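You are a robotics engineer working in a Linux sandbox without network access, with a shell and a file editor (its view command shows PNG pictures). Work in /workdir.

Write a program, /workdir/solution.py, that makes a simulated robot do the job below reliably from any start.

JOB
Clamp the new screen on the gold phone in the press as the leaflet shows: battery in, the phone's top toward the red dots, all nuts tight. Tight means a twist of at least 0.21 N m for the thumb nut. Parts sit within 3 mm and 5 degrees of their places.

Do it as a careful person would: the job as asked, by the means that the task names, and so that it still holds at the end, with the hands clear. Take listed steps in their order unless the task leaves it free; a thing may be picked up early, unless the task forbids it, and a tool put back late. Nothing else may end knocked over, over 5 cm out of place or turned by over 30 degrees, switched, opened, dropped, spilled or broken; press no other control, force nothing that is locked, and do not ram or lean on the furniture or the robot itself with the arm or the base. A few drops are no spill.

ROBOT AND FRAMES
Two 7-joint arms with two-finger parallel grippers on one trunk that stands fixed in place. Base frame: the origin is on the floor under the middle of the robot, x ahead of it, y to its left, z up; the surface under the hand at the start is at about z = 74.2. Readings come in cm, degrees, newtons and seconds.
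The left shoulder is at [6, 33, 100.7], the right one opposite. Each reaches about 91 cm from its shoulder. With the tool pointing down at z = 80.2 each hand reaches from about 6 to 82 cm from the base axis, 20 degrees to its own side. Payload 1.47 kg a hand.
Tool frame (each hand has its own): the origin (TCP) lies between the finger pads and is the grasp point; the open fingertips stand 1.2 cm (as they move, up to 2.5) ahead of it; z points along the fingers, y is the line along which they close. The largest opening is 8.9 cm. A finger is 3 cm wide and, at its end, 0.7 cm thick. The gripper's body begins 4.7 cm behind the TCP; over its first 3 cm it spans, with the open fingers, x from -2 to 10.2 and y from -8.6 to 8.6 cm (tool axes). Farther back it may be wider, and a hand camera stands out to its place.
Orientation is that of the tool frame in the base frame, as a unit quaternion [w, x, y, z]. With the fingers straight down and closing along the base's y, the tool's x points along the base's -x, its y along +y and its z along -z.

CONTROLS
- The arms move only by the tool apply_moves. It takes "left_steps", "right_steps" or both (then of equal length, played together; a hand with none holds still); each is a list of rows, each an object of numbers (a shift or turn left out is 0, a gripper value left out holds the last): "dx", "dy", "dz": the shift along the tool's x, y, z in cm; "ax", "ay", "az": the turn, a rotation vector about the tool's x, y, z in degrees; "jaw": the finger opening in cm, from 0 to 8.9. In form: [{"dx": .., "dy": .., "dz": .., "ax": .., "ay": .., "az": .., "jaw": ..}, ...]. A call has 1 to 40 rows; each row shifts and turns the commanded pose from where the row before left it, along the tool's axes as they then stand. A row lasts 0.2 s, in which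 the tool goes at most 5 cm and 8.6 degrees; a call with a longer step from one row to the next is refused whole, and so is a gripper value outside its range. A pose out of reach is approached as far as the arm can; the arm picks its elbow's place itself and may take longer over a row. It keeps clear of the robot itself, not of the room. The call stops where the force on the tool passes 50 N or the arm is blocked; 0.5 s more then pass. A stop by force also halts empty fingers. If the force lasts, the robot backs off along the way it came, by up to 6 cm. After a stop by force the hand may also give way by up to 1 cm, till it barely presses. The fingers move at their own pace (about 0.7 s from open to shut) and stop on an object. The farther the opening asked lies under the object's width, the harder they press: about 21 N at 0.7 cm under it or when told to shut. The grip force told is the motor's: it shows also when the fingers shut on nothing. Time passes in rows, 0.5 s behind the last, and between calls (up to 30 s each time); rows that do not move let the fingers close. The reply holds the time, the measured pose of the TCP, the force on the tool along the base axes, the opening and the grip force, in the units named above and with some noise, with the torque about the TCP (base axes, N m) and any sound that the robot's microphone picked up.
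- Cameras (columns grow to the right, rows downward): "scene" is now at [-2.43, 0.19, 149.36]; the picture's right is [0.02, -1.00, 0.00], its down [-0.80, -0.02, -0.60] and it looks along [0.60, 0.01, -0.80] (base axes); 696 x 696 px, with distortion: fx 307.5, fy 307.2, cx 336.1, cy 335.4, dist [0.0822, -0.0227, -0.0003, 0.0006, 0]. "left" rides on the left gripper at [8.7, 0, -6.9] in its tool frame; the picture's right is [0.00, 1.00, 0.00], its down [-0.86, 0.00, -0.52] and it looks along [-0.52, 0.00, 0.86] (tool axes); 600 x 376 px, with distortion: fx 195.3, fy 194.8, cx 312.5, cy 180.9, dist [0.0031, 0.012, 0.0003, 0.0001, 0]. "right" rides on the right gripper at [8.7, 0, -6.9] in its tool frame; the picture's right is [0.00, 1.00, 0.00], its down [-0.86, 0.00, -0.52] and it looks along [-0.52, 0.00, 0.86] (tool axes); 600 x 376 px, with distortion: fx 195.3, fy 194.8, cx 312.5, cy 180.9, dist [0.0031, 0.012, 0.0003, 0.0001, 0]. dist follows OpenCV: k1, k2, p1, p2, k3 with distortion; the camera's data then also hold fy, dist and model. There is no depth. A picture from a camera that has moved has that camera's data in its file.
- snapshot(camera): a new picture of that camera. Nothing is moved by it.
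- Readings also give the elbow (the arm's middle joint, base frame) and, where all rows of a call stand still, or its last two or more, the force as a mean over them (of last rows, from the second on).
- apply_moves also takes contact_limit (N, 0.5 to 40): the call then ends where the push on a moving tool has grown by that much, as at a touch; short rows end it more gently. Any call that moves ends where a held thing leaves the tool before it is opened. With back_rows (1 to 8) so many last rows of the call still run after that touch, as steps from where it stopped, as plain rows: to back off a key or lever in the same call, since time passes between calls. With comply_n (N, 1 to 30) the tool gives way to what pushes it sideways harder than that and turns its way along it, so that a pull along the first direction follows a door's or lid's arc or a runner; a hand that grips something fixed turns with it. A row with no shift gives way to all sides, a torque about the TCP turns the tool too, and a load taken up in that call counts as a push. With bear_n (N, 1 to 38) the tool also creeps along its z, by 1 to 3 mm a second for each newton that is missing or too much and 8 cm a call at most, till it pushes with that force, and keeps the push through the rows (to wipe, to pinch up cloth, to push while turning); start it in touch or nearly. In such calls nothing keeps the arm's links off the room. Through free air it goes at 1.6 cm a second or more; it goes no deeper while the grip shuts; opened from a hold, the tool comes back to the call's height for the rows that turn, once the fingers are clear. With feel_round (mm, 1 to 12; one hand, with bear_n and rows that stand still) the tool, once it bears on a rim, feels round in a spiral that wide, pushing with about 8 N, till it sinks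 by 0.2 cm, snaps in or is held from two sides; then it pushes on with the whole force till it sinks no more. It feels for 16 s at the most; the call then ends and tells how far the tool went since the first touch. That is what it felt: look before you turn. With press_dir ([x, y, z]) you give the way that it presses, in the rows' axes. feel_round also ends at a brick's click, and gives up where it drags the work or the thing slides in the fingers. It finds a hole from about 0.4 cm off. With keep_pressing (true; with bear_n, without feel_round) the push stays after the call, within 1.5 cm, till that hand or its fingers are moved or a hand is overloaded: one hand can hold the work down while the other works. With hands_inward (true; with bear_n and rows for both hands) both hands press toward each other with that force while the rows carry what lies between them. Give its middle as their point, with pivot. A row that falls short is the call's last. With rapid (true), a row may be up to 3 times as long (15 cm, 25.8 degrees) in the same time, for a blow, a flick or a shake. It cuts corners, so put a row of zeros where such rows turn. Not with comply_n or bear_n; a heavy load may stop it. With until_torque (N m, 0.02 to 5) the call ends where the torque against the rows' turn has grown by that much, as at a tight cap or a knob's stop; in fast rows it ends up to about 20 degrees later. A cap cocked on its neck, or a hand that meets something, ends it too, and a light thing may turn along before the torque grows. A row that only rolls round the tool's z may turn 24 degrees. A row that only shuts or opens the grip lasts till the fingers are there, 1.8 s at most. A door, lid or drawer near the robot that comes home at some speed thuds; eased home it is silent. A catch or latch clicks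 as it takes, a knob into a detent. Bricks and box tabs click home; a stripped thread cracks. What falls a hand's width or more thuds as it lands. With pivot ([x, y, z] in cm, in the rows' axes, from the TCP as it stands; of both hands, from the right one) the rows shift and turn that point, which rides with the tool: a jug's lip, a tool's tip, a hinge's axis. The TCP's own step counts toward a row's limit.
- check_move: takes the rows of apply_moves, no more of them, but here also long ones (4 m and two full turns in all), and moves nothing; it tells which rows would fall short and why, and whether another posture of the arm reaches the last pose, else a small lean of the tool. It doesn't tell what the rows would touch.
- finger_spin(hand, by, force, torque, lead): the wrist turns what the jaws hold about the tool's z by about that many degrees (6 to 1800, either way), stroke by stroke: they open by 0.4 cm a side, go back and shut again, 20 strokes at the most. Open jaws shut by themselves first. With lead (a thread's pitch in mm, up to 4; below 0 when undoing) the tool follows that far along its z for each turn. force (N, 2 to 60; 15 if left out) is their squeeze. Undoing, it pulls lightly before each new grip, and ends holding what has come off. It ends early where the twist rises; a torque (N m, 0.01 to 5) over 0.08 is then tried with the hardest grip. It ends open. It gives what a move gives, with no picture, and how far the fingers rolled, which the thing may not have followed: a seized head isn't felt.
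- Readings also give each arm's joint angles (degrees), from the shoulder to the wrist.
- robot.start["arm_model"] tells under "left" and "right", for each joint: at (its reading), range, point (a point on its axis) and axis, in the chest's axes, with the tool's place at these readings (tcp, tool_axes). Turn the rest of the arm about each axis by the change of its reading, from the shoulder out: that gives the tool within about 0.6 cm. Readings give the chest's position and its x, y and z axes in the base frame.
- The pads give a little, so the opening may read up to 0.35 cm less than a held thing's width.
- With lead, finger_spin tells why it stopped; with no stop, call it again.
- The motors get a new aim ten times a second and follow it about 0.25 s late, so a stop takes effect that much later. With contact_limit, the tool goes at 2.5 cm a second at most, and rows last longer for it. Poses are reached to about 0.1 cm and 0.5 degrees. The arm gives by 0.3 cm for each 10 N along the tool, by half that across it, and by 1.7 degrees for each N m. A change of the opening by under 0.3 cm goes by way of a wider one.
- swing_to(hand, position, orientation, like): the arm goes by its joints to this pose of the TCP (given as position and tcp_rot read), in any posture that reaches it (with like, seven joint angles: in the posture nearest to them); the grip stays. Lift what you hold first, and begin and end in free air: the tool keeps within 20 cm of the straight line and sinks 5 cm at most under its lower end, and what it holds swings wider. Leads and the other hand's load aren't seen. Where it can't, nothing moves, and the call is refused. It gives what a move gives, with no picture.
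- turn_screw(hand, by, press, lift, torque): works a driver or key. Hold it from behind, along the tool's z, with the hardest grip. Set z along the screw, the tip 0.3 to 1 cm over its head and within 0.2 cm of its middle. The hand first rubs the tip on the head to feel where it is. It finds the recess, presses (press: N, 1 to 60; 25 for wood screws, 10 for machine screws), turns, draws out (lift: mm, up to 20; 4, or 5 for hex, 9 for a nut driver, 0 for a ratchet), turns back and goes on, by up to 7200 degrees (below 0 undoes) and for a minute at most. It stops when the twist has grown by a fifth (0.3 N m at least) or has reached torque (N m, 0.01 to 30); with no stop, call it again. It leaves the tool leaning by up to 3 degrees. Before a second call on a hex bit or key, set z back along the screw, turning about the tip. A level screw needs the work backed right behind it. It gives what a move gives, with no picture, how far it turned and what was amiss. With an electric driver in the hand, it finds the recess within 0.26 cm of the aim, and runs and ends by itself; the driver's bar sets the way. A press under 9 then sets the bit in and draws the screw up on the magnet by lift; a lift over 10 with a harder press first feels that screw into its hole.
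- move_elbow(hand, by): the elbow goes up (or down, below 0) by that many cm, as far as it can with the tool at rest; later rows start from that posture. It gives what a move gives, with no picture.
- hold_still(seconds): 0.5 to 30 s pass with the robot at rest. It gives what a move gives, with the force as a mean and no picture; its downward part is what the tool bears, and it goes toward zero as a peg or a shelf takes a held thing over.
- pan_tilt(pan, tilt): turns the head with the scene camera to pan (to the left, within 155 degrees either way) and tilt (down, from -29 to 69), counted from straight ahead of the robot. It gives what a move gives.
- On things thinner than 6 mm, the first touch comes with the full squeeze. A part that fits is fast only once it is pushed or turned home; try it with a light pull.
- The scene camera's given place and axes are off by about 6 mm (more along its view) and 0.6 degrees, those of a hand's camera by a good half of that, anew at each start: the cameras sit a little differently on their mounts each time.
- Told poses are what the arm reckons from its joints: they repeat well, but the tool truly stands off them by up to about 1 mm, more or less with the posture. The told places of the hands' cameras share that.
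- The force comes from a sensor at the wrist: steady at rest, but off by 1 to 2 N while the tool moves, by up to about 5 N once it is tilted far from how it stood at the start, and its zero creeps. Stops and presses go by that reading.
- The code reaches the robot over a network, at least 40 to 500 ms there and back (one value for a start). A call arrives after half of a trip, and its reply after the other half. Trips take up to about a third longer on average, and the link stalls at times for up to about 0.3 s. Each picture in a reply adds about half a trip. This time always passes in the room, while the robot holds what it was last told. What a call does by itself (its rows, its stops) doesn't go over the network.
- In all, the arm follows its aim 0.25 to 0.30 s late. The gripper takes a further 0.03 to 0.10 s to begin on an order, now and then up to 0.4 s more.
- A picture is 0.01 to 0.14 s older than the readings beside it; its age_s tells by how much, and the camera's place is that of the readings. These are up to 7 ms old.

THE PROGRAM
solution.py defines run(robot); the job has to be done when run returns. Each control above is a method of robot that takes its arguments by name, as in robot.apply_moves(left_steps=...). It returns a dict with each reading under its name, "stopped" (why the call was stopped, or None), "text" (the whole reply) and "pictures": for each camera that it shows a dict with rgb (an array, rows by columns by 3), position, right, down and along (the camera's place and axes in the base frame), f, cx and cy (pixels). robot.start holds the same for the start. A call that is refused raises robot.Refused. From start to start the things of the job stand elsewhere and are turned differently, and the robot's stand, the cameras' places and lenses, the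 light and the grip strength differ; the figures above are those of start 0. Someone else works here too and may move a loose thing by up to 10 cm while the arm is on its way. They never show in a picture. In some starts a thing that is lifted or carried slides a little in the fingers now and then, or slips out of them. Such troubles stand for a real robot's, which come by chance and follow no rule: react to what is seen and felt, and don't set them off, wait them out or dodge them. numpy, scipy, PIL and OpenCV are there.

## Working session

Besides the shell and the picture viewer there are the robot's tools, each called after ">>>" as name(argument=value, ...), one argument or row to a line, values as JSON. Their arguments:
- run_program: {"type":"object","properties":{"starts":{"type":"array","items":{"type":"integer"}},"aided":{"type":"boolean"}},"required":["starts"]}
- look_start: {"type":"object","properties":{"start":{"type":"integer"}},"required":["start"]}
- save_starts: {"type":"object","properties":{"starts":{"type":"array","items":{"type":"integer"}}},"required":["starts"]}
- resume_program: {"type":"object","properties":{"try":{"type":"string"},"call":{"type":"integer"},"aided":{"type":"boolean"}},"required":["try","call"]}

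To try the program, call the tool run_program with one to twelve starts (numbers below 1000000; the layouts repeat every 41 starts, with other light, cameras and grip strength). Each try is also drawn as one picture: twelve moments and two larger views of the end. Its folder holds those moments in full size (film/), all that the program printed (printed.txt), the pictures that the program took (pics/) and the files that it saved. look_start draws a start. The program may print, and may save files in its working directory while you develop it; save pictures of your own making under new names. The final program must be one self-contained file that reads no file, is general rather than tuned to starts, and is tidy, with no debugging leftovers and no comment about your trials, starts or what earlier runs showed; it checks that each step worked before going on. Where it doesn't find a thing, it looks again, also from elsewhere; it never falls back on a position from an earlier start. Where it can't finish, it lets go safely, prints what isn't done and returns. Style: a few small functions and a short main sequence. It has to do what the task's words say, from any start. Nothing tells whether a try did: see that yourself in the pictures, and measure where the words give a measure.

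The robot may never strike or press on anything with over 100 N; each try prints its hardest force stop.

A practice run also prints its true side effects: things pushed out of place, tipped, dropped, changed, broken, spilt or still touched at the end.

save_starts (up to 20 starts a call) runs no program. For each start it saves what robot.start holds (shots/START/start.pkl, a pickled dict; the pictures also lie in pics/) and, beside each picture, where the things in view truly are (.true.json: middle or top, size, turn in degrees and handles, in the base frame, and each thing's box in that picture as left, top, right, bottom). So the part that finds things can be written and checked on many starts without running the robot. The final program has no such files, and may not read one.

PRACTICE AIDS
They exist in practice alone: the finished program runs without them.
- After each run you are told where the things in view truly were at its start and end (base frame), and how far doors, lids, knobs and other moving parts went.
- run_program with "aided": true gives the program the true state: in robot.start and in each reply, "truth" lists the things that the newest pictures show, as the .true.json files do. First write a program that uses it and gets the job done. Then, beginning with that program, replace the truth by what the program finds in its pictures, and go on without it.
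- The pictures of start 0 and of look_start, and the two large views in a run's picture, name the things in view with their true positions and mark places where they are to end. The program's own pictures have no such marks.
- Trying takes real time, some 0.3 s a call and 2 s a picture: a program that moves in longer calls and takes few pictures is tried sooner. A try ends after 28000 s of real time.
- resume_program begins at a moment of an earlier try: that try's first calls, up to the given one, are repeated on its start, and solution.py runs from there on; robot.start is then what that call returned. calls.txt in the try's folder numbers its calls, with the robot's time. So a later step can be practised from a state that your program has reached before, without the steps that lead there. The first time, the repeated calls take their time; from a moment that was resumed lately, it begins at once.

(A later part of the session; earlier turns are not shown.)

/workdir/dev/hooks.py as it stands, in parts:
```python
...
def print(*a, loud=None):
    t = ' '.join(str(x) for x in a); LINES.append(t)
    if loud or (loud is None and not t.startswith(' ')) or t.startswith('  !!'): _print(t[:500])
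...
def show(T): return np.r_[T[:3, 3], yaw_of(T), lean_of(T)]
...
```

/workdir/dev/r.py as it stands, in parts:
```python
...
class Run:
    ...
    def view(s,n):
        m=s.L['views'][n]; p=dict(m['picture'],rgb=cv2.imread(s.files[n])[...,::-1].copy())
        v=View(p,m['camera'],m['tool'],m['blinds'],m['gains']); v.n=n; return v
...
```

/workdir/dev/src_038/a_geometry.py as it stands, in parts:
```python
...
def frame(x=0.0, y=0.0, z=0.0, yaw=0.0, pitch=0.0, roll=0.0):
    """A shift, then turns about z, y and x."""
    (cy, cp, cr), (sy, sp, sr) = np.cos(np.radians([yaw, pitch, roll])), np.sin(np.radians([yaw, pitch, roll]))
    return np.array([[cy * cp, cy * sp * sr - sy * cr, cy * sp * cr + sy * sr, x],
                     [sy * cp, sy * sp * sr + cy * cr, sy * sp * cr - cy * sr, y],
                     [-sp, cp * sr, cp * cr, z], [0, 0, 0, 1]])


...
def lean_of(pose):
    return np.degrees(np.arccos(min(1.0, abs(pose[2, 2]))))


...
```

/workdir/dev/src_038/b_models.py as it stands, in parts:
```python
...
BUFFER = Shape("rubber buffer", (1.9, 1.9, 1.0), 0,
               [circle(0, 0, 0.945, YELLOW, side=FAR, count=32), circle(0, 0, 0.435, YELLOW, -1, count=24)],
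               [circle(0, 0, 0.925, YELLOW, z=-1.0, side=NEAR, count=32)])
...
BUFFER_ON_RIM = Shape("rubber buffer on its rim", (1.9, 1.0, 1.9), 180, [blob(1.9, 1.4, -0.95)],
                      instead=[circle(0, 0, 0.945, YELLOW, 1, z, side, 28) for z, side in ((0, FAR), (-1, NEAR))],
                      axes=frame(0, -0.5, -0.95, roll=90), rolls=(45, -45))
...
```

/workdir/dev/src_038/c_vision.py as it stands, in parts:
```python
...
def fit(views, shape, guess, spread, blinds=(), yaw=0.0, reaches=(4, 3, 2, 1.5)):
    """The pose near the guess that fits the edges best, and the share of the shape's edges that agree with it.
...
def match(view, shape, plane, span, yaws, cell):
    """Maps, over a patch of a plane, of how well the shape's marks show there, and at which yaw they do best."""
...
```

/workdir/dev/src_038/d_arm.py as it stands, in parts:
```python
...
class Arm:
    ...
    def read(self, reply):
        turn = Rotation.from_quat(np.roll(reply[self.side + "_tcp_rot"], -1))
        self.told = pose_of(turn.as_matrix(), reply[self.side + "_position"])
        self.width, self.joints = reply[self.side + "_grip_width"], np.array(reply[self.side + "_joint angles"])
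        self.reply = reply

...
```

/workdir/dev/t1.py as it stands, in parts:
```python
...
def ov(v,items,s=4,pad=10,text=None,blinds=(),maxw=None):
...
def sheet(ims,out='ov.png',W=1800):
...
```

```bash
cd /workdir && cat > dev/t17.py <<'E'
exec(open('dev/r.py').read().split("if __name__")[0])
import re
ims=[]; exec(os.environ.get('PRE',''))
for r in ('38_43','38_44','38_42','36_41','37_41','26_2','26_3','26_19','30_42','20_2'):
    R=Run(r); k=0
    for l in open(R.d+'/log.txt'):
        m=re.match(r' found rubber buffer.*\[(.*)\] ([\d.]+) call (\d+)',l)
        if not m: continue
        k+=1
        if k>4: break
        p=[float(x) for x in m[1].split()]; vs=[R.view(n) for n in [n for n in sorted(R.L['views']) if n<=int(m[3])][-2:]]
        G=[frame(p[0]+dx,p[1]+dy,-.2) for dx in (-.5,0,.5) for dy in (-.5,0,.5)]
        u,qu=max((fit(vs,BUFFER,g,(.5,.5,.5,4,6,6)) for g in G),key=lambda r:r[1])
        rs=[fit(vs,BUFFER_ON_RIM,frame(u[0,3],u[1,3],.7,yaw),(.5,.5,.5,4,6,6)) for yaw in range(0,180,30)]
        t,qt=max([r_ for r_ in rs if lean_of(r_[0])<15] or [(np.eye(4),0)],key=lambda r:r[1])
        print(r,m[3],'up',show(u)[[0,1,2,4]],round(qu,2),'rim',show(t)[[2,4]],round(qt,2),flush=True)
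        if k<3: ims+=[ov(v,[(BUFFER,u)],maxw=200,text=f'{r} {v.n} {qu:.2f}') for v in vs]
sheet(ims)
E
python dev/t17.py; grep -B3 "has moved in" runs/038*/log.txt | grep "in_hand" | cut -c6-170
```

```text
38_43 375 up [ -1.15 -19.48  -0.19   5.53] 0.64 rim [ 0.26 14.47] 0.75
38_43 388 up [ -1.25 -19.23   0.1    7.09] 0.69 rim [0.54 1.23] 0.41
38_43 410 up [ -1.24 -19.23   0.05   9.38] 0.73 rim [0.61 9.71] 0.48
38_43 426 up [ -1.23 -19.26   0.11   6.13] 0.7 rim [0.67 5.65] 0.38
38_44 388 up [ -9.94 -14.92  -0.04   1.43] 0.85 rim [ 0.79 13.39] 0.45
38_44 418 up [ -8.96 -15.05   0.02   3.8 ] 0.88 rim [0.52 6.53] 0.43
38_44 440 up [ -8.99 -15.1   -0.06   2.61] 0.81 rim [ 0.41 14.21] 0.45
38_44 471 up [ -9.03 -15.08   0.07   2.89] 0.88 rim [ 0.82 14.78] 0.54
38_42 364 up [ -9.9  -14.99  -0.11   1.01] 0.91 rim [0.66 6.81] 0.43
38_42 395 up [ -9.06 -15.03  -0.1    2.03] 0.93 rim [0.72 0.84] 0.43
38_42 427 up [ -9.04 -15.06  -0.1    3.59] 0.88 rim [0.5  4.11] 0.43
38_42 455 up [ -9.79 -14.43  -0.03   2.28] 0.9 rim [0.67 8.01] 0.45
36_41 316 up [-10.38 -15.1   -0.08   3.41] 0.29 rim [1.14 6.39] 0.8
37_41 316 up [-10.6  -15.17  -0.12   2.17] 0.26 rim [1.08 6.47] 0.84
37_41 346 up [-10.01 -14.94  -0.12   3.15] 1.0 rim [0.32 8.35] 0.41
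26_2 362 up [-16.8  -33.44  -0.34   5.4 ] 0.79 rim [0.26 4.05] 0.45
26_3 351 up [ -9.8  -14.9   -0.16   3.53] 0.8 rim [0.75 2.52] 0.36
26_19 371 up [ 23.24 -27.25  -0.34   4.22] 0.88 rim [0.41 9.59] 0.55
30_42 430 up [ -6.78 -28.33  -0.13   1.21] 0.84 rim [0. 0.] 0
20_2 336 up [ -9.98 -14.96  -0.03   5.38] 0.77 rim [0.67 3.35] 0.45
20_2 361 up [ -9.66 -14.8   -0.09   1.28] 0.76 rim [ 0.57 11.92] 0.46
038_start42/log.txt-    fit in_hand [352] rubber buffer q0.00 [-3.73 -4.75  7.85 14.91] d[0. 0. 0.] [-0. -0. -0.]
038_start42/log.txt-    best in_hand [352] rubber buffer q0.84 [-4.26 -4.97  7.96 14.89 13.31] d[-0.56 -0.07  0.12] [ -0.1 -13.2  -0. ]
038_start44/log.txt-    fit in_hand [376] rubber buffer q0.48 [-4.04 -4.76  7.95  0.13] d[-0.18  0.1  -0.04] [ 0.3 -0.8  0. ]
038_start44/log.txt-    best in_hand [376] rubber buffer q0.85 [-4.3  -4.85  7.79 -0.32 14.38] d[-0.44  0.   -0.2 ] [  3.6 -13.8  -0. ]
```

View /workdir/ov.png

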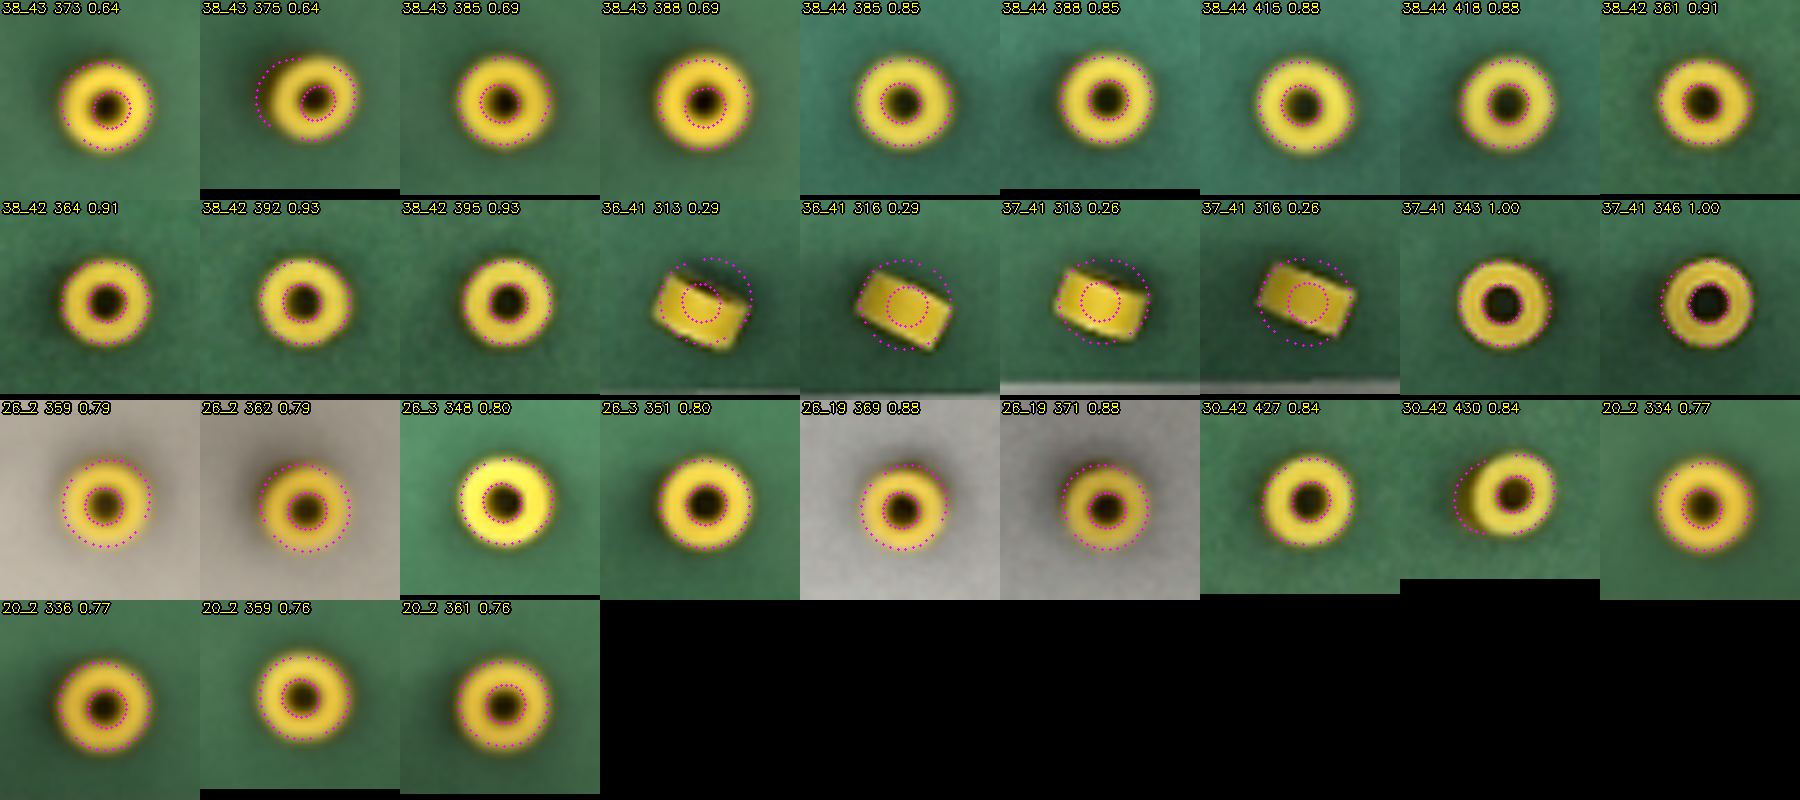

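```bash
cd /workdir && wc -l src/*.py && cat src/b_models.py
```

```text
  114 src/a_geometry.py
  167 src/b_models.py
  146 src/c_vision.py
  230 src/d_arm.py
  264 src/e_bench.py
  145 src/f_plan.py
  318 src/g_steps.py
 1384 total
# ---------------------------------------------------------------- what the things look like

# Colour mixes that fall across an edge from its inside to its outside; ANY stands for any change of colour.
MIXES = np.array([[1, -1, 0], [0.5, 0.5, -1], [-1, 0, 1], [1, -1, 0], [0.33, 0.34, 0.33], [0, 0, 0]])
RED, YELLOW, BLUE, NOT_GREEN, LIGHT, ANY = range(6)
FULL_CONTRAST = np.array([0.3, 0.25, 0.25, 0.1, 0.1, 0.06])
# An edge lies on the top face; on its rim, which stands out on the sides far from the camera; on the bottom's rim,
# which does so on the near sides; or it bounds a shiny side. It shows by whether the top and that side are in view.
FACE, FAR, NEAR, SIDE = range(4)
SHOWS = np.array([[[0, 0], [1, 1]], [[0, 1], [1, 0]], [[1, 0], [0, 1]], [[0, 1], [0, 1]]], bool)
UPWARD = np.array([0, 1, -1, 0])


def edge(points, normals, z, mix, sign=1, side=FACE):
    """Rows of x, y, z, outward normal x and y, colour mix, sign of its fall, and side."""
    return np.column_stack(np.broadcast_arrays(*points.T, z, *normals.T, mix, sign, side)).astype(float)


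def circle(x, y, radius, mix, sign=1, z=0.0, side=FACE, count=16):
    angles = np.arange(count) * 2 * np.pi / count
    normals = np.column_stack([np.cos(angles), np.sin(angles)])
    return edge([x, y] + radius * normals, normals, z, mix, sign, side)


def line(start, end, mix, sign=1, z=0.0, side=FACE, count=8):
    """A straight edge with its inside on the left."""
    way = np.subtract(end, start)
    points = start + np.linspace(0, 1, count)[:, None] * way
    return edge(points, np.tile([way[1], -way[0]], (count, 1)) / norm(way), z, mix, sign, side)


def mirrored(start, end, count):
    """A straight edge of a light thing, and its mirror image at the thing's other end."""
    return np.vstack([line(start, end, LIGHT, count=count),
                      line((-end[0], end[1]), (-start[0], start[1]), LIGHT, count=count)])


def oblong(x, y, length, width, mix, sign=1, z=0.0, side=FACE, corner=0.3, count=10):
    a, b = length / 2, width / 2
    c, d = a - corner, b - corner
    sides = [((a, -d), (a, d)), ((c, b), (-c, b)), ((-a, d), (-a, -d)), ((-c, -b), (c, -b))]
    return np.vstack([line(np.add(p, (x, y)), np.add(q, (x, y)), mix, sign, z, side, count) for p, q in sides])


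def outline(length, width, height, mix, sign=1, corner=0.7):
    """The silhouette of a slab: its top edges on the far sides and its bottom edges on the near ones."""
    return np.vstack([oblong(0, 0, length, width, mix, sign, 0, FAR, corner),
                      oblong(0, 0, length, width, mix, sign, -height, NEAR, corner)])


def blob(length, width, z):
    """A yellow patch of about this size: its long normals make it compare colours well inside and well outside."""
    return circle(0, 0, 0.5, YELLOW, z=z) * (length, width, 1, 3, 3, 1, 1, 1)


def pit(x, y, length, width, depth):
    """The three dark sides of the phone's bright bay: at its floor on the far sides, at its brim on the near ones."""
    edges = np.vstack([oblong(x, y, length, width, LIGHT, 1, z, side, 0.5) for z, side in ((-depth, FAR), (0, NEAR))])
    return edges[edges[:, 4] > -0.5]


class Shape:
    """A kind of thing, or a way in which it lies: its size, the turn after which it looks the same (0: round),
    the groups of edges by which it is found, and those by which it is measured, given in the frame axes.
    A thing that has tipped over is set right by one of the rolls about its x."""

    def __init__(self, name, size, period, marks, details=(), instead=(), axes=np.eye(4), rolls=()):
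        self.name, self.size, self.height, self.period, self.marks, self.rolls = name, size, size[2], period, marks, rolls
        edges = np.vstack(instead or [*marks, *details])
        self.points, self.normals, self.up = carry(axes, edges[:, :3]), edges[:, 3:5] @ axes[:3, :2].T, axes[:3, 2]
        self.mixes, self.signs, self.sides = edges[:, 5:].astype(int).T

    def settled(self, pose):
        """The pose, made level unless it clearly leans; the lean of a small or tipped thing is seen less well."""
        return level(pose) if lean_of(pose) < (15 if self.rolls else 4 if self.size[0] > 3 else 12) else pose

    def boxes(self, pose):
        a, b, z = self.size[0] / 2, self.size[1] / 2, (-self.height, 0)
        if self is STOP:
            return [box((-a, a), (-b, b), z, pose)] + [box((s * 2.97, s * a), (b, 2.45), z, pose) for s in (1, -1)]
        if self.period == 0:
            return [box((-a, a), (-0.58 * a, 0.58 * a), z, pose @ frame(yaw=yaw)) for yaw in (0, 60, 120)]
        return [box((-a, a), (-b, b), z, pose)]


LONG, WIDE = 12.38, 5.78
STUDS = [(3.8, 4.8), (-3.8, -4.8), (3.8, -4.8), (-3.8, 4.8)]
PINS = [(7.5, 2.0), (7.5, -2.0), (-7.5, 2.0), (-7.5, -2.0)]
TABLE, MAT, TRAY, PIN_TOP, STOP_TOP, STUD_TOP = -1.4, -1.2, 0.07, 1.1, 2.3, 6.1

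PRESS = Shape("press", (18.54, 12.96, 1.2), 360,
              [circle(7.6, 5.2, 0.8, RED, count=20), circle(7.6, -5.2, 0.8, RED, count=20),
               oblong(0, 0, 18.54, 12.96, NOT_GREEN, side=FAR, corner=0.9, count=20)],
              [circle(x, y, 0.75, LIGHT, z=2.85, count=20) for x, y in STUDS]
              + [circle(x, y, 0.325, LIGHT, z=6.12, side=FAR, count=14) for x, y in STUDS]
              + [circle(x, y, 0.28, LIGHT, z=1.01, count=10) for x, y in PINS]
              + [circle(0, y, 0.46, LIGHT, z=-0.53, count=12) for y in (7.7, -7.7)])
STOP = Shape("end stop", (7.4, 2.4, 2.3), 360,
             [circle(2, -0.05, 0.345, LIGHT, -1, count=12), circle(-2, -0.05, 0.345, LIGHT, -1, count=12),
              np.vstack([mirrored((3.7, -0.9), (3.7, 2.1), 5),
                         line((-3.4, -1.2), (3.4, -1.2), LIGHT), line((2.6, 1.2), (-2.6, 1.2), LIGHT)]),
              np.vstack([mirrored((2.975, 2.2), (2.975, 1.5), 3), mirrored((3.45, 2.45), (3.2, 2.45), 2)])])
PAD = Shape("silicone pad", (LONG, WIDE, 0.5), 180, [outline(LONG, WIDE, 0.5, RED)])
PHONE = Shape("phone", (LONG, WIDE, 0.6), 360, [circle(5.09, -1.68, 0.4, RED), pit(-0.48, -0.89, 8.78, 3.6, 0.42)],
              [line((5.81, -2.0), (5.81, 2.0), YELLOW, -1, -0.2), line((5.0, 2.44), (-5.0, 2.44), YELLOW, -1)])
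BATTERY = Shape("battery", (8.6, 3.35, 0.4), 360,
                [oblong(3.89, 0, 0.74, 2.42, RED, corner=0.22, count=9),
                 oblong(0, 0, 8.54, 3.36, ANY, side=FAR, count=7)])
SCREEN = Shape("screen", (LONG, WIDE, 0.3), 360,
               [oblong(5.37, -1.79, 1.11, 1.05, RED, corner=0.25, count=4), oblong(0, 0, 9.02, 5.08, LIGHT, -1),
                oblong(0, 0, LONG, WIDE, LIGHT, side=FAR, corner=1.0)])
PLATE = Shape("press plate", (LONG, WIDE, 1.0), 180, [oblong(0, 0, LONG, WIDE, ANY, corner=0.7)],
              [oblong(0, 0, LONG, WIDE, ANY, z=-1.0, side=NEAR, corner=0.7)])
BAR = Shape("clamp bar", (12.2, 2.0, 1.2), 180,
            [circle(4.8, 0, 0.48, BLUE, -1), circle(-4.8, 0, 0.48, BLUE, -1), oblong(0, 0, 12.2, 2.0, BLUE, corner=0.4)])
BUFFER = Shape("rubber buffer", (1.9, 1.9, 1.0), 0,
               [circle(0, 0, 0.945, YELLOW, side=FAR, count=32), circle(0, 0, 0.435, YELLOW, -1, count=24)],
               [circle(0, 0, 0.925, YELLOW, z=-1.0, side=NEAR, count=32)])
NUT_DISC = Shape("disc of a thumb nut", (2.76, 2.76, 1.0), 0, [circle(0, 0, 1.375, ANY, count=36)])
NUT_BORE = Shape("bore of a thumb nut", (0.81, 0.81, 1.5), 0, [circle(0, 0, 0.405, LIGHT, -1, count=20)])
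NUT = Shape("thumb nut", (2.76, 2.76, 1.5), 0,
            [circle(0, 0, 1.375, YELLOW, count=32), circle(0, 0, 0.405, YELLOW, -1, count=24)],
            instead=NUT_DISC.marks + NUT_BORE.marks)
STOP_ON_EARS = Shape("end stop on its ears", (7.4, 2.3, 3.65), 180, [oblong(0, 0, 7.4, 2.3, LIGHT)], rolls=(55, -55))
STOP_ON_BACK = Shape("end stop on its back", (7.4, 2.3, 3.65), 180,
                     [mirrored((3.7, -0.9), (3.7, 0.9), 6),
                      np.vstack([mirrored((3.15, -1.15), (3.5, -1.15), 3), mirrored((3.5, 1.15), (3.15, 1.15), 3)]),
                      np.vstack([line((-2.5, -1.15), (2.5, -1.15), LIGHT, z=-1.25),
                                 line((2.5, 1.15), (-2.5, 1.15), LIGHT, z=-1.25)])], rolls=(55, -55))
BAR_ON_SIDE = Shape("clamp bar on its side", (12.2, 1.2, 2.0), 180, [outline(12.2, 1.2, 2.0, BLUE, corner=0.3)],
                    rolls=(45, -45))
BUFFER_ON_RIM = Shape("rubber buffer on its rim", (1.9, 1.0, 1.9), 180, [blob(1.9, 1.4, -0.95)],
                      instead=[circle(0, 0, 0.945, YELLOW, 1, z, side, 28) for z, side in ((0, FAR), (-1, NEAR))],
                      axes=frame(0, -0.5, -0.95, roll=90), rolls=(45, -45))
NUT_ON_RIM = Shape("thumb nut on its rim", (2.76, 2.0, 2.76), 360, [blob(2.76, 2.0, -1.38)],
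                   instead=[circle(0, 0, r, ANY, 1, z, SIDE, int(24 * r)) for r, z in ((1.38, 0), (1.38, -1), (0.7, -1.5))],
                   axes=frame(0, -0.5, -1.38, roll=90), rolls=(-80,))
NUT_HUB_UP = Shape("thumb nut with its hub up", NUT.size, 0, [circle(0, 0, 1.375, YELLOW, z=-0.5, count=32)],
                   instead=[circle(0, 0, 1.375, ANY, z=-0.5, count=36), *NUT_BORE.marks], rolls=(84, -84))
LEAFLET_CORNER = Shape("leaflet", (12, 12, 0), 360, [line((0.5, 0), (6, 0), LIGHT), line((0, 6), (0, 0.5), LIGHT)],
                       [line((7, 0), (18, 0), LIGHT), line((0, 30), (0, 7), LIGHT, count=16)])
TIPPED = {STOP: (STOP_ON_EARS, STOP_ON_BACK), BAR: (BAR_ON_SIDE,), BUFFER: (BUFFER_ON_RIM,), NUT: (NUT_ON_RIM,)}
FLATS = (PAD, PHONE, BATTERY, SCREEN, PLATE)
NEEDED = {STOP: 2, PAD: 2, PHONE: 1, BATTERY: 1, SCREEN: 1, PLATE: 1, BAR: 2, BUFFER: 4, NUT: 4}
RACKED_PHONES = box((-9.3, 9.3), (-52.8, -44.4), (TABLE, 14.2))
LEAFLET_LEAN = 28.8


def leaflet(x, y, width):
    """The room that a leaflet and its stand take, from its lower right corner on."""
    return box((0, 10), (0, width), (0, 30.3), frame(x, y, TABLE, pitch=LEAFLET_LEAN))


def furniture():
    """What stands round the press and must not be touched, the press's plate, and the studs and pins on that."""
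    rack = [box((-11, 10.5), (-53.5, -44), (TABLE, 2.2)), RACKED_PHONES]
    dock = [box((-12, 16), (-110, -56), (TABLE, 3)), leaflet(20.4, -100, 46)]
    walls = [box((41, 60), (-110, 70), (TABLE, 80)), box((-70, 60), (55, 70), (TABLE, 80))]
    table = [box((-70, 60), (-110, 70), (-10, TABLE - 0.6))]
    plate = [box((-9.27, 9.27), (-6.48, 6.48), (MAT, -0.4)), box((-1, 1), (-8.7, 8.7), (MAT, -0.5))]
    posts = [box((-r, r), (-r, r), (0, top), frame(*place)) for places, r, top
             in ((STUDS, 0.72, 2.8), (STUDS, 0.38, STUD_TOP), (PINS, 0.3, PIN_TOP)) for place in places]
    return table + rack + dock + walls, plate, posts


ROOM, PRESS_PLATE, POSTS = furniture()
```

```bash
cd /workdir && cat src/a_geometry.py src/c_vision.py
```

```text
"""Clamp a new screen on the gold phone in the screen press, step by step as the leaflet shows.

Lengths are in cm and angles in degrees. A pose is a 4 x 4 matrix. A part's frame lies in the middle of its top face,
x along its length. The press's frame lies in the middle of its plate's top, x toward the red dots.
"""
import contextlib
import functools
import itertools
import re

import cv2
import numpy as np
from scipy.optimize import least_squares
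from scipy.spatial.transform import Rotation

inv = np.linalg.inv
norm = np.linalg.norm


# ---------------------------------------------------------------- poses and boxes

def frame(x=0.0, y=0.0, z=0.0, yaw=0.0, pitch=0.0, roll=0.0):
    """A shift, then turns about z, y and x."""
    (cy, cp, cr), (sy, sp, sr) = np.cos(np.radians([yaw, pitch, roll])), np.sin(np.radians([yaw, pitch, roll]))
    return np.array([[cy * cp, cy * sp * sr - sy * cr, cy * sp * cr + sy * sr, x],
                     [sy * cp, sy * sp * sr + cy * cr, sy * sp * cr - cy * sr, y],
                     [-sp, cp * sr, cp * cr, z], [0, 0, 0, 1]])


def pose_of(rotation, position):
    pose = np.eye(4)
    pose[:3, :3], pose[:3, 3] = Rotation.from_matrix(rotation).as_matrix(), position
    return pose


def carry(pose, points):
    return np.asarray(points) @ pose[:3, :3].T + pose[:3, 3]


def turn_of(rotation):
    return Rotation.from_matrix(rotation[:3, :3]).as_rotvec(degrees=True)


def rotation_by(turn):
    return Rotation.from_rotvec(turn, degrees=True).as_matrix()


def wrap(angle, period=360):
    return (angle + period / 2) % period - period / 2


def yaw_of(pose):
    return np.degrees(np.arctan2(pose[1, 0], pose[0, 0]))


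def lean_of(pose):
    return np.degrees(np.arccos(min(1.0, abs(pose[2, 2]))))


def level(pose):
    return frame(*pose[:3, 3], yaw_of(pose))


def apart(a, b):
    """The level distance between two poses."""
    return norm(a[:2, 3] - b[:2, 3])


def box(x, y, z, pose=np.eye(4)):
    """A box with these spans in a frame: its pose, with its half sizes in the spare row."""
    spans = np.array([x, y, z], float)
    result = pose @ frame(*spans.mean(1))
    result[3, :3] = abs(spans[:, 1] - spans[:, 0]) / 2
    return result


def carry_boxes(pose, boxes):
    boxes = np.array(boxes).reshape(-1, 4, 4)
    boxes[:, :3, :3], boxes[:, :3, 3] = pose[:3, :3] @ boxes[:, :3, :3], carry(pose, boxes[:, :3, 3])
    return boxes


def gap(first, second):
    """The least gap between two sets of boxes by separating axes; below 0 where they overlap."""
    first, second = np.asarray(first), np.asarray(second)
    near = norm(first[:, None, :3, 3] - second[None, :, :3, 3], axis=2) \
        - norm(first[:, 3, :3], axis=1)[:, None] - norm(second[:, 3, :3], axis=1) < 3
    if not near.any():
        return 3.0
    a, b = first[np.nonzero(near)[0]], second[np.nonzero(near)[1]]
    u, v = a[:, :3, :3].transpose(0, 2, 1), b[:, :3, :3].transpose(0, 2, 1)
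    axes = np.concatenate([u, v, np.cross(u[:, :, None], v[:, None]).reshape(-1, 9, 3)], axis=1)
    length = norm(axes, axis=2)
    spans = sum((abs(axes @ c[:, :3, :3]) * c[:, None, 3, :3]).sum(2) for c in (a, b))
    gaps = (abs((axes * (a - b)[:, None, :3, 3]).sum(2)) - spans) / np.maximum(length, 1e-3)
    return min(3.0, np.where(length > 1e-3, gaps, -99).max(1).min())


def distance(points, solid):
    """How far the nearest of the points lies from a box."""
    return norm(np.maximum(abs((points - solid[:3, 3]) @ solid[:3, :3]) - solid[3, :3], 0), axis=1).min()


def screened(points, eye, boxes):
    """Which points have a box between them and the eye."""
    boxes = np.asarray(boxes).reshape(-1, 4, 4)
    start = (points[None] - boxes[:, None, :3, 3]) @ boxes[:, :3, :3]
    way = (eye - points)[None] @ boxes[:, :3, :3] + 1e-9
    half = boxes[:, None, 3, :3]
    one, other = (-half - start) / way, (half - start) / way
    enter, leave = np.minimum(one, other).max(2), np.maximum(one, other).min(2)
    return ((enter < leave) & (leave > 0.02) & (enter < 1)).any(0)


# ---------------------------------------------------------------- seeing

class View:
    """A hand camera's picture with the camera's and the tool's pose, and the boxes that hide things in it."""

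    def __init__(self, picture, camera, tool, blinds, gains):
        self.picture, self.camera, self.tool, self.blinds = picture, camera, tool, list(blinds)
        self.rgb = (picture["rgb"] * gains).astype(np.float32)

    def project(self, points):
        p, local = self.picture, carry(inv(self.camera), points)
        x, y = np.clip(local[:, :2] / np.maximum(local[:, 2:], 0.1), -4, 4).T
        (k1, k2, p1, p2, k3), r2 = p["dist"], x * x + y * y
        scale = 1 + r2 * (k1 + r2 * (k2 + r2 * k3))
        return np.column_stack([p["f"] * (x * scale + 2 * p1 * x * y + p2 * (r2 + 2 * x * x)) + p["cx"],
                                p["fy"] * (y * scale + p1 * (r2 + 2 * y * y) + 2 * p2 * x * y) + p["cy"]])

    def colours(self, pixels):
        """The colours at a 2-D array of pixel places."""
        return cv2.remap(self.rgb, pixels.astype(np.float32), None, cv2.INTER_CUBIC, borderMode=cv2.BORDER_REPLICATE)

    def shows(self, points, blinds=()):
        pixels, size = self.project(points), np.array(self.rgb.shape[1::-1])
        inside = ((pixels > 4) & (pixels < size - 5)).all(1)
        return inside & ~screened(points, self.camera[:3, 3], [*self.blinds, *blinds])


def white_balance(rgb):
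    """Gains that make the bench, the largest pale surface in view, grey."""
    pixels = rgb[::4, ::4].reshape(-1, 3).astype(float)
    pale = pixels[(np.ptp(pixels, axis=1) < 0.3 * pixels.max(1)) & (pixels.min(1) > 70) & (pixels.max(1) < 245)]
    grey = np.median(pale, axis=0) if len(pale) else np.ones(3)
    return grey.mean() / grey


class Edges:
    """For each of a shape's edge points in view, the strongest edge of the picture within reach pixels of it."""

    def __init__(self, view, shape, pose, reach, blinds=()):
        points, normals, up = carry(pose, shape.points), shape.normals @ pose[:3, :3].T, pose[:3, :3] @ shape.up
        to_eye, pixels = view.camera[:3, 3] - points, view.project(points)
        facing = SHOWS[shape.sides, 1 * (to_eye @ up > 0), 1 * ((to_eye * normals).sum(1) > 0)]
        along, outward = (view.project(points + 0.02 * way) - pixels
                          for way in (np.cross(up, normals), normals + UPWARD[shape.sides, None] * up))
        across = along[:, ::-1] * [1, -1] / (norm(along, axis=1)[:, None] + 1e-9)
        across *= np.sign((outward * across).sum(1))[:, None]
        steps = np.arange(-reach - 1, reach + 1.1, 0.25)
        profile = view.colours(pixels[:, None] + steps[:, None] * across[:, None])
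        fall = profile[:, :-8] - profile[:, 8:]
        strength = np.where(shape.mixes[:, None] == ANY, norm(fall, axis=2) / 1.7,
                            (fall * MIXES[shape.mixes, None]).sum(2) * shape.signs[:, None])
        best = strength.argmax(1)
        peak = np.clip(best, 1, strength.shape[1] - 2)
        before, top, after = (strength[np.arange(len(best)), peak + k] for k in (-1, 0, 1))
        shift = steps[peak + 4] + 0.125 * np.clip((before - after) / (before - 2 * top + after - 1e-9), -1, 1)
        shown = facing & view.shows(points, blinds)
        real = shown & (best == peak) & (top > 8)
        self.view, self.expected = view, max(shown.sum(), 0.6 * facing.sum())
        self.points, self.across = shape.points[real], across[real]
        self.pixels = pixels[real] + shift[real, None] * self.across

    def misses(self, pose):
        """How many pixels the shape's edges lie off those of the picture if it has this pose."""
        return ((self.view.project(carry(pose, self.points)) - self.pixels) * self.across).sum(1)


def soften(misses, scale):
    return scale * np.arctan(misses / scale)


def fit(views, shape, guess, spread, blinds=(), yaw=0.0, reaches=(4, 3, 2, 1.5)):
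    """The pose near the guess that fits the edges best, and the share of the shape's edges that agree with it.

    spread tells how far the guess may be off in x, y, z, yaw, pitch and roll, in its own axes turned by yaw."""
    def moved(change):
        return guess @ frame(yaw=yaw) @ frame(*change * spread) @ frame(yaw=-yaw)

    def misses(change):
        pose = moved(change)
        return np.concatenate([edges.misses(pose) for edges in found])

    change = np.zeros(6)
    for reach in reaches:
        found = [Edges(view, shape, moved(change), reach, blinds) for view in views]
        if len(misses(change)) < 12:
            return guess, 0.0
        change = least_squares(lambda c: np.r_[soften(misses(c), reach / 2), 0.6 * c], change, max_nfev=10).x
    return moved(change), (abs(misses(change)) < 0.8).sum() / sum(edges.expected for edges in found)


def best_fit(views, shape, guesses, spread, blinds=(), yaw=0.0):
    return max((fit(views, shape, guess, spread, blinds, yaw) for guess in guesses), key=lambda result: result[1])


def plausible(view, shape, pose):
    """The press plate has no marks but its outline, which other things share; its face has to be plain grey."""
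    if shape is not PLATE:
        return True
    points = carry(pose, [(x, y, 0) for x in np.linspace(-5, 5, 7) for y in np.linspace(-2.2, 2.2, 4)])
    colours = view.colours(view.project(points)[None])[0]
    return ((np.ptp(colours, axis=1) < 0.16 * colours.max(1)) & (colours.min(1) > 65)).mean() > 0.75


def match(view, shape, plane, span, yaws, cell):
    """Maps, over a patch of a plane, of how well the shape's marks show there, and at which yaw they do best."""
    rim = int((norm(shape.size[:2]) / 2 + 1.5) / cell)
    xs, ys = ((np.arange(-rim, round(2 * s / cell) + rim + 1) * cell - s) for s in span)
    grid = np.stack(np.meshgrid(xs, ys, [0.0], indexing="ij"), -1).reshape(-1, 3)
    rows, columns = len(xs) - 2 * rim, len(ys) - 2 * rim

    @functools.cache
    def from_above(z):
        return view.colours(view.project(carry(plane @ frame(z=z), grid)).reshape(len(xs), len(ys), 2))

    @functools.cache
    def contrast(z, mix, sign, step):
        inner, outer = np.roll(from_above(z), step, (0, 1)), np.roll(from_above(z), np.negative(step), (0, 1))
        fall = norm(inner - outer, axis=2) / 1.7 if mix == ANY else sign * (inner - outer) @ MIXES[mix]
        return np.clip(fall / ((inner + outer).mean(2) + 30) / FULL_CONTRAST[mix], -0.5, 1).astype(np.float32)

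    best, best_yaw = np.zeros((rows, columns), np.float32), np.zeros((rows, columns))
    for yaw in yaws:
        turn, score = frame(yaw=yaw)[:2, :2].T, np.ones_like(best)
        for mark in shape.marks:
            z, mark, total = mark[:, 2].max(), mark[mark[:, 7] != NEAR], np.zeros_like(best)
            places = np.rint(mark[:, :2] @ turn / cell).astype(int) + rim
            steps = np.rint(mark[:, 3:5] @ turn * max(1.2, 0.2 / cell)).astype(int)
            for (i, j), step, (mix, sign) in zip(places, steps, mark[:, 5:7].astype(int)):
                total += contrast(z, mix, sign, tuple(step))[i:i + rows, j:j + columns]
            score *= np.maximum(total / len(mark), 0)
        best_yaw[score > best], best = yaw, np.maximum(best, score)
    return best ** (1 / len(shape.marks)), best_yaw


def detect(view, shape, plane, span, turn=180, cell=0.2, count=1):
    """The best places for the shape within span and turn of a pose, as (score, pose), the best first."""
    turn = min(turn, shape.period / 2)
    score, yaw = match(view, shape, plane, span, np.arange(-turn, turn + 1, 3), cell)
    found = []
    while len(found) < count and score.max() > 0.3:
        i, j = np.unravel_index(score.argmax(), score.shape)
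        found.append((float(score[i, j]), plane @ frame(i * cell - span[0], j * cell - span[1], 0, yaw[i, j])))
        cv2.circle(score, (int(j), int(i)), int(0.8 * shape.size[1] / cell), 0, -1)
    return found
```

```bash
cd /workdir && cat src/d_arm.py
```

```text
# ---------------------------------------------------------------- the arms

DOWN = frame(roll=180)
OPEN = 8.9
STEP, TURN_STEP = 0.1, 0.573


class Trouble(Exception):
    """A step did not work."""


def tips(width):
    """How far the fingertips stand ahead of the TCP at this opening."""
    return np.sqrt(5.5 ** 2 - (width / 2 - 0.9) ** 2) - 2.99


@functools.cache
def hand_boxes(width):
    """The fingers, their links, the body, the wrist and, last, the camera, in the tool's frame."""
    tip, y = tips(width), width / 2
    fingers = [box((-1.5, 1.5), (side * y, side * (y + thick)), (tip - end, tip - start)) for side in (1, -1)
               for thick, start, end in ((0.7, 0, 0.9), (1.4, 0.9, 4), (3.2, 4, 6.5), (4.3, 6.5, 10))]
    return fingers + [box((-2.2, 2.2), (-5.2, 5.2), (-8, -4.7)), box((-5.5, 4), (-5.2, 5.2), (-18, -8)),
                      box((-7, 7), (-7, 7), (-32, -18)), box((2, 11.2), (-1.6, 1.6), (-11, -6.2))]


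def hand_at(x, y, z, yaw=0.0, tilt=0.0):
    """A tool pose with the fingers down, leaning by tilt toward the camera's side, which lies at yaw."""
    return frame(x, y, z, yaw, -tilt) @ DOWN


def raised(pose, by):
    return frame(z=by) @ pose


HOMES = {1: hand_at(-2, 33, 26), -1: hand_at(-22, -40, 27)}


class Arm:
    """One arm with its camera. Poses are counted from origin, which is the press as this arm reckons it;
    until that is found, it is a place on the bench straight ahead."""

    def __init__(self, robot, side):
        self.robot, self.side, self.sign = robot, side, 1 if side == "left" else -1
        self.origin, self.mount_error, self.gains = frame(60, 0, 75.4), np.eye(4), np.ones(3)
        self.home, self.grip = HOMES[self.sign], None
        model = robot.start["arm_model"][side]
        chest = pose_of(np.transpose(robot.start["chest axes"]), robot.start["chest position"])
        self.points, self.axes = carry(chest, model["point"]), model["axis"] @ chest[:3, :3].T
        self.rest, self.limits = np.array(model["at"]), np.array(model["range"])
        self.rest_tool = chest @ pose_of(np.transpose(model["tool_axes"]), model["tcp"])
        self.read(robot.start)
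        self.told_aim = self.told

    def read(self, reply):
        turn = Rotation.from_quat(np.roll(reply[self.side + "_tcp_rot"], -1))
        self.told = pose_of(turn.as_matrix(), reply[self.side + "_position"])
        self.width, self.joints = reply[self.side + "_grip_width"], np.array(reply[self.side + "_joint angles"])
        self.reply = reply

    @property
    def pose(self):
        return inv(self.origin) @ self.told

    @property
    def aim(self):
        return inv(self.origin) @ self.told_aim

    @property
    def shoulder(self):
        return carry(inv(self.origin), self.points[0])

    def bearing(self, pose):
        """The direction from the shoulder to a pose."""
        x, y, _ = pose[:3, 3] - self.shoulder
        return np.degrees(np.arctan2(y, x))

    def forward(self, angles):
        """The tool's pose in the base frame, and a point and the direction of each joint's axis."""
        pose, points, axes = np.eye(4), [], []
        for point, axis, angle in zip(self.points, self.axes, np.radians(angles - self.rest)):
            points.append(carry(pose, point))
            axes.append(pose[:3, :3] @ axis)
            turn = np.eye(4)
            turn[:3, :3] = cv2.Rodrigues(axis * angle)[0]
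            turn[:3, 3] = point - turn[:3, :3] @ point
            pose = pose @ turn
        return pose @ self.rest_tool, np.array(points), np.array(axes)

    def solve(self, goal, angles):
        """The joint angles near these, the upper arm's roll kept, that bring the tool to a pose in the base frame."""
        angles, free = np.array(angles, float), [0, 1, 3, 4, 5, 6]
        for _ in range(25):
            tool, points, axes = self.forward(angles)
            error = np.r_[goal[:3, 3] - tool[:3, 3], 30 * cv2.Rodrigues(goal[:3, :3] @ tool[:3, :3].T)[0].ravel()]
            if abs(error).max() < 0.05:
                return angles
            slopes = np.c_[np.cross(axes, tool[:3, 3] - points), 30 * axes].T[:, free]
            change = np.linalg.solve(slopes.T @ slopes + np.eye(6), slopes.T @ error)
            angles[free] += np.degrees(change) / max(1, abs(change).max() / 0.5)
        return None

    def at_ease(self, angles, slack, room):
        """Whether the joints have some way to spare, elbow and wrist are well bent, the elbow keeps off the side wall,
        and the middle line of the forearm has this much room to the phones in their rack."""
        spare = np.minimum(angles - self.limits[:, 0], self.limits[:, 1] - angles)
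        leaning = -24 * np.sin(np.radians(angles[1] + 2 * slack))
        forearm = carry(inv(self.origin), np.linspace(*self.forward(angles)[1][3:5], 6))
        return ((spare > np.array([10, 10, 10, 2, 10, 10, 20]) * (1 - slack / 2)).all()
                and angles[3] > 38 - 10 * slack and angles[5] > 20 - 8 * slack
                and leaning < max(2, 40.5 - self.shoulder[1]) and distance(forearm, RACKED_PHONES) > room)

    def posture(self, pose, slack=0.0, room=8.0):
        """The joint angles that reach the pose with the elbow up, away from the other hand's home; else None.
        A slack of up to 1 lets the arm go nearer to its limits."""
        if apart(pose, HOMES[-self.sign]) < 20 - 3 * slack:
            return None
        bearing = self.bearing(pose)
        guess = -self.sign * bearing, 30, 0, 95, 0, 55, self.sign * wrap(yaw_of(pose) - bearing)
        angles = self.solve(self.origin @ pose, guess)
        return angles if angles is not None and self.at_ease(angles, slack, room) else None

    def call(self, control, **arguments):
        """Runs one of the robot's controls and tells why it was stopped, if it was."""
        try:
            self.read(getattr(self.robot, control)(**arguments))
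        except self.robot.Refused as refusal:
            raise Trouble(f"{control} was refused: {refusal}") from refusal
        stop = (self.reply["stopped"] or "out of reach" in self.reply["text"] and "a pose was out of reach"
                or self.grip and not self.loaded and "the held thing has left the fingers")
        if stop or control != "apply_moves" or "bear_n" in arguments:
            self.told_aim = self.told
        return stop or ""

    def play(self, rows, **limits):
        return self.call("apply_moves", **{self.side + "_steps": rows}, **limits)

    def glide(self, poses, **limits):
        """Goes through the poses, one row each; tells why it was stopped, if it was."""
        for first in range(0, len(poses), 40):
            rows = []
            for pose in poses[first:first + 40]:
                step = inv(self.aim) @ pose
                row = np.round([*step[:3, 3], *turn_of(step)], 2)
                rows.append(dict(zip(("dx", "dy", "dz", "ax", "ay", "az"), row.tolist())))
                self.told_aim = self.told_aim @ pose_of(rotation_by(row[3:]), row[:3])
            if stop := self.play(rows, **limits):
                return stop
        return ""

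    def follow(self, poses):
        if stop := self.glide(poses):
            raise Trouble(stop)

    def between(self, start, end, step=2.5):
        """Poses along a straight line; the hand turns the way that keeps the wrist off its stop."""
        yaws = [self.bearing(p) + wrap(yaw_of(p) - self.bearing(p)) for p in (start, end)]
        leans = [turn_of(frame(yaw=-yaw) @ p @ DOWN) for yaw, p in zip(yaws, (start, end))]
        turn = abs(yaws[1] - yaws[0]) + norm(leans[1] - leans[0])
        count = int(max(norm(end[:3, 3] - start[:3, 3]) / step - 0.01, turn / 8)) + 1
        return [frame(*place, yaw) @ pose_of(rotation_by(lean), 0) @ DOWN for place, yaw, lean in zip(
            *(np.linspace(*ends, count + 1)[1:] for ends in ((start[:3, 3], end[:3, 3]), yaws, leans)))]

    def move(self, pose, step=1.0):
        self.follow(self.between(self.aim, pose, step))

    def rise_to(self, height):
        if self.aim[2, 3] < height:
            self.move(raised(self.aim, height - self.aim[2, 3]), 2)

    def align(self, pose, exactly=True):
        """Goes as near to the pose as the steps allow in which the arm takes its aim."""
        for _ in range(3 if exactly else 1):
            shift = np.round((pose - self.pose)[:3, 3] / STEP * 0.92) * STEP
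            turn = np.round(turn_of(pose @ inv(self.pose)) / TURN_STEP * 0.8) * TURN_STEP
            if not shift[:2].any() and not turn.any() and abs(shift[2]) < 0.15:
                return
            self.move(pose_of(rotation_by(turn) @ self.aim[:3, :3], self.aim[:3, 3] + shift))

    def lower(self, *stages, limit=3):
        """Sinks straight down to each (height of the TCP, row length) in turn; tells whether it touched something."""
        poses = [self.aim]
        for height, step in stages:
            if height < poses[-1][2, 3]:
                poses += self.between(poses[-1], raised(poses[-1], height - poses[-1][2, 3]), step)
        return bool(self.glide(poses[1:], contact_limit=limit))

    def bear(self, rows, **options):
        """Plays the rows while pushing lightly straight down."""
        self.play(rows, bear_n=5, press_dir=(-self.pose[2, :3]).round(3).tolist(), **options)

    def swing(self, pose, angles=None):
        """Goes by the joints, in free air, to the pose in this posture or the one with the elbow up."""
        angles, goal = self.posture(pose) if angles is None else angles, self.origin @ pose
        if angles is None:
            raise Trouble(f"the {self.side} arm cannot reach a place")
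        self.call("swing_to", hand=self.side, position=goal[:3, 3].tolist(), like=angles.tolist(),
                  orientation=np.roll(Rotation.from_matrix(goal[:3, :3]).as_quat(), 1).tolist())

    def straighten(self):
        """Brings the elbow, which drifts as the hand moves, back up; in small steps, so that the tool stays put."""
        def elbow(joints):
            return self.forward(joints)[1][3, 2]

        pose, roll = self.aim, self.joints[2]
        for angle in np.linspace(roll, 0, int(abs(roll) / 14 + 0.5) + 1)[1:]:
            angles = self.solve(self.origin @ pose, [*self.joints[:2], angle, *self.joints[3:]])
            if angles is not None and abs(angles - self.joints).max() < 60 and elbow(angles) > elbow(self.joints) - 1:
                with contextlib.suppress(Trouble):
                    self.swing(pose, angles)

    def unwind(self):
        """Rolls the hand back to the middle of the wrist's range."""
        roll = self.sign * self.joints[6]
        self.follow([self.aim @ frame(yaw=angle) for angle in np.linspace(0, roll, int(abs(roll) / 8) + 2)[1:]])

    def jaw(self, width):
        self.play([{"jaw": float(np.clip(width, 0, OPEN))}, {}])

    @property
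    def loaded(self):
        return self.reply[self.side + "_grasp_force"] > 4 and self.width > 0.2

    def look(self):
        picture = self.robot.snapshot(camera=self.side)["pictures"][self.side]
        camera = pose_of(np.column_stack([picture[axis] for axis in ("right", "down", "along")]), picture["position"])
        hand = carry_boxes(self.pose, hand_boxes(round(self.width, 1))[:-1])
        return View(picture, inv(self.origin) @ camera @ self.mount_error, self.pose, hand, self.gains)
```

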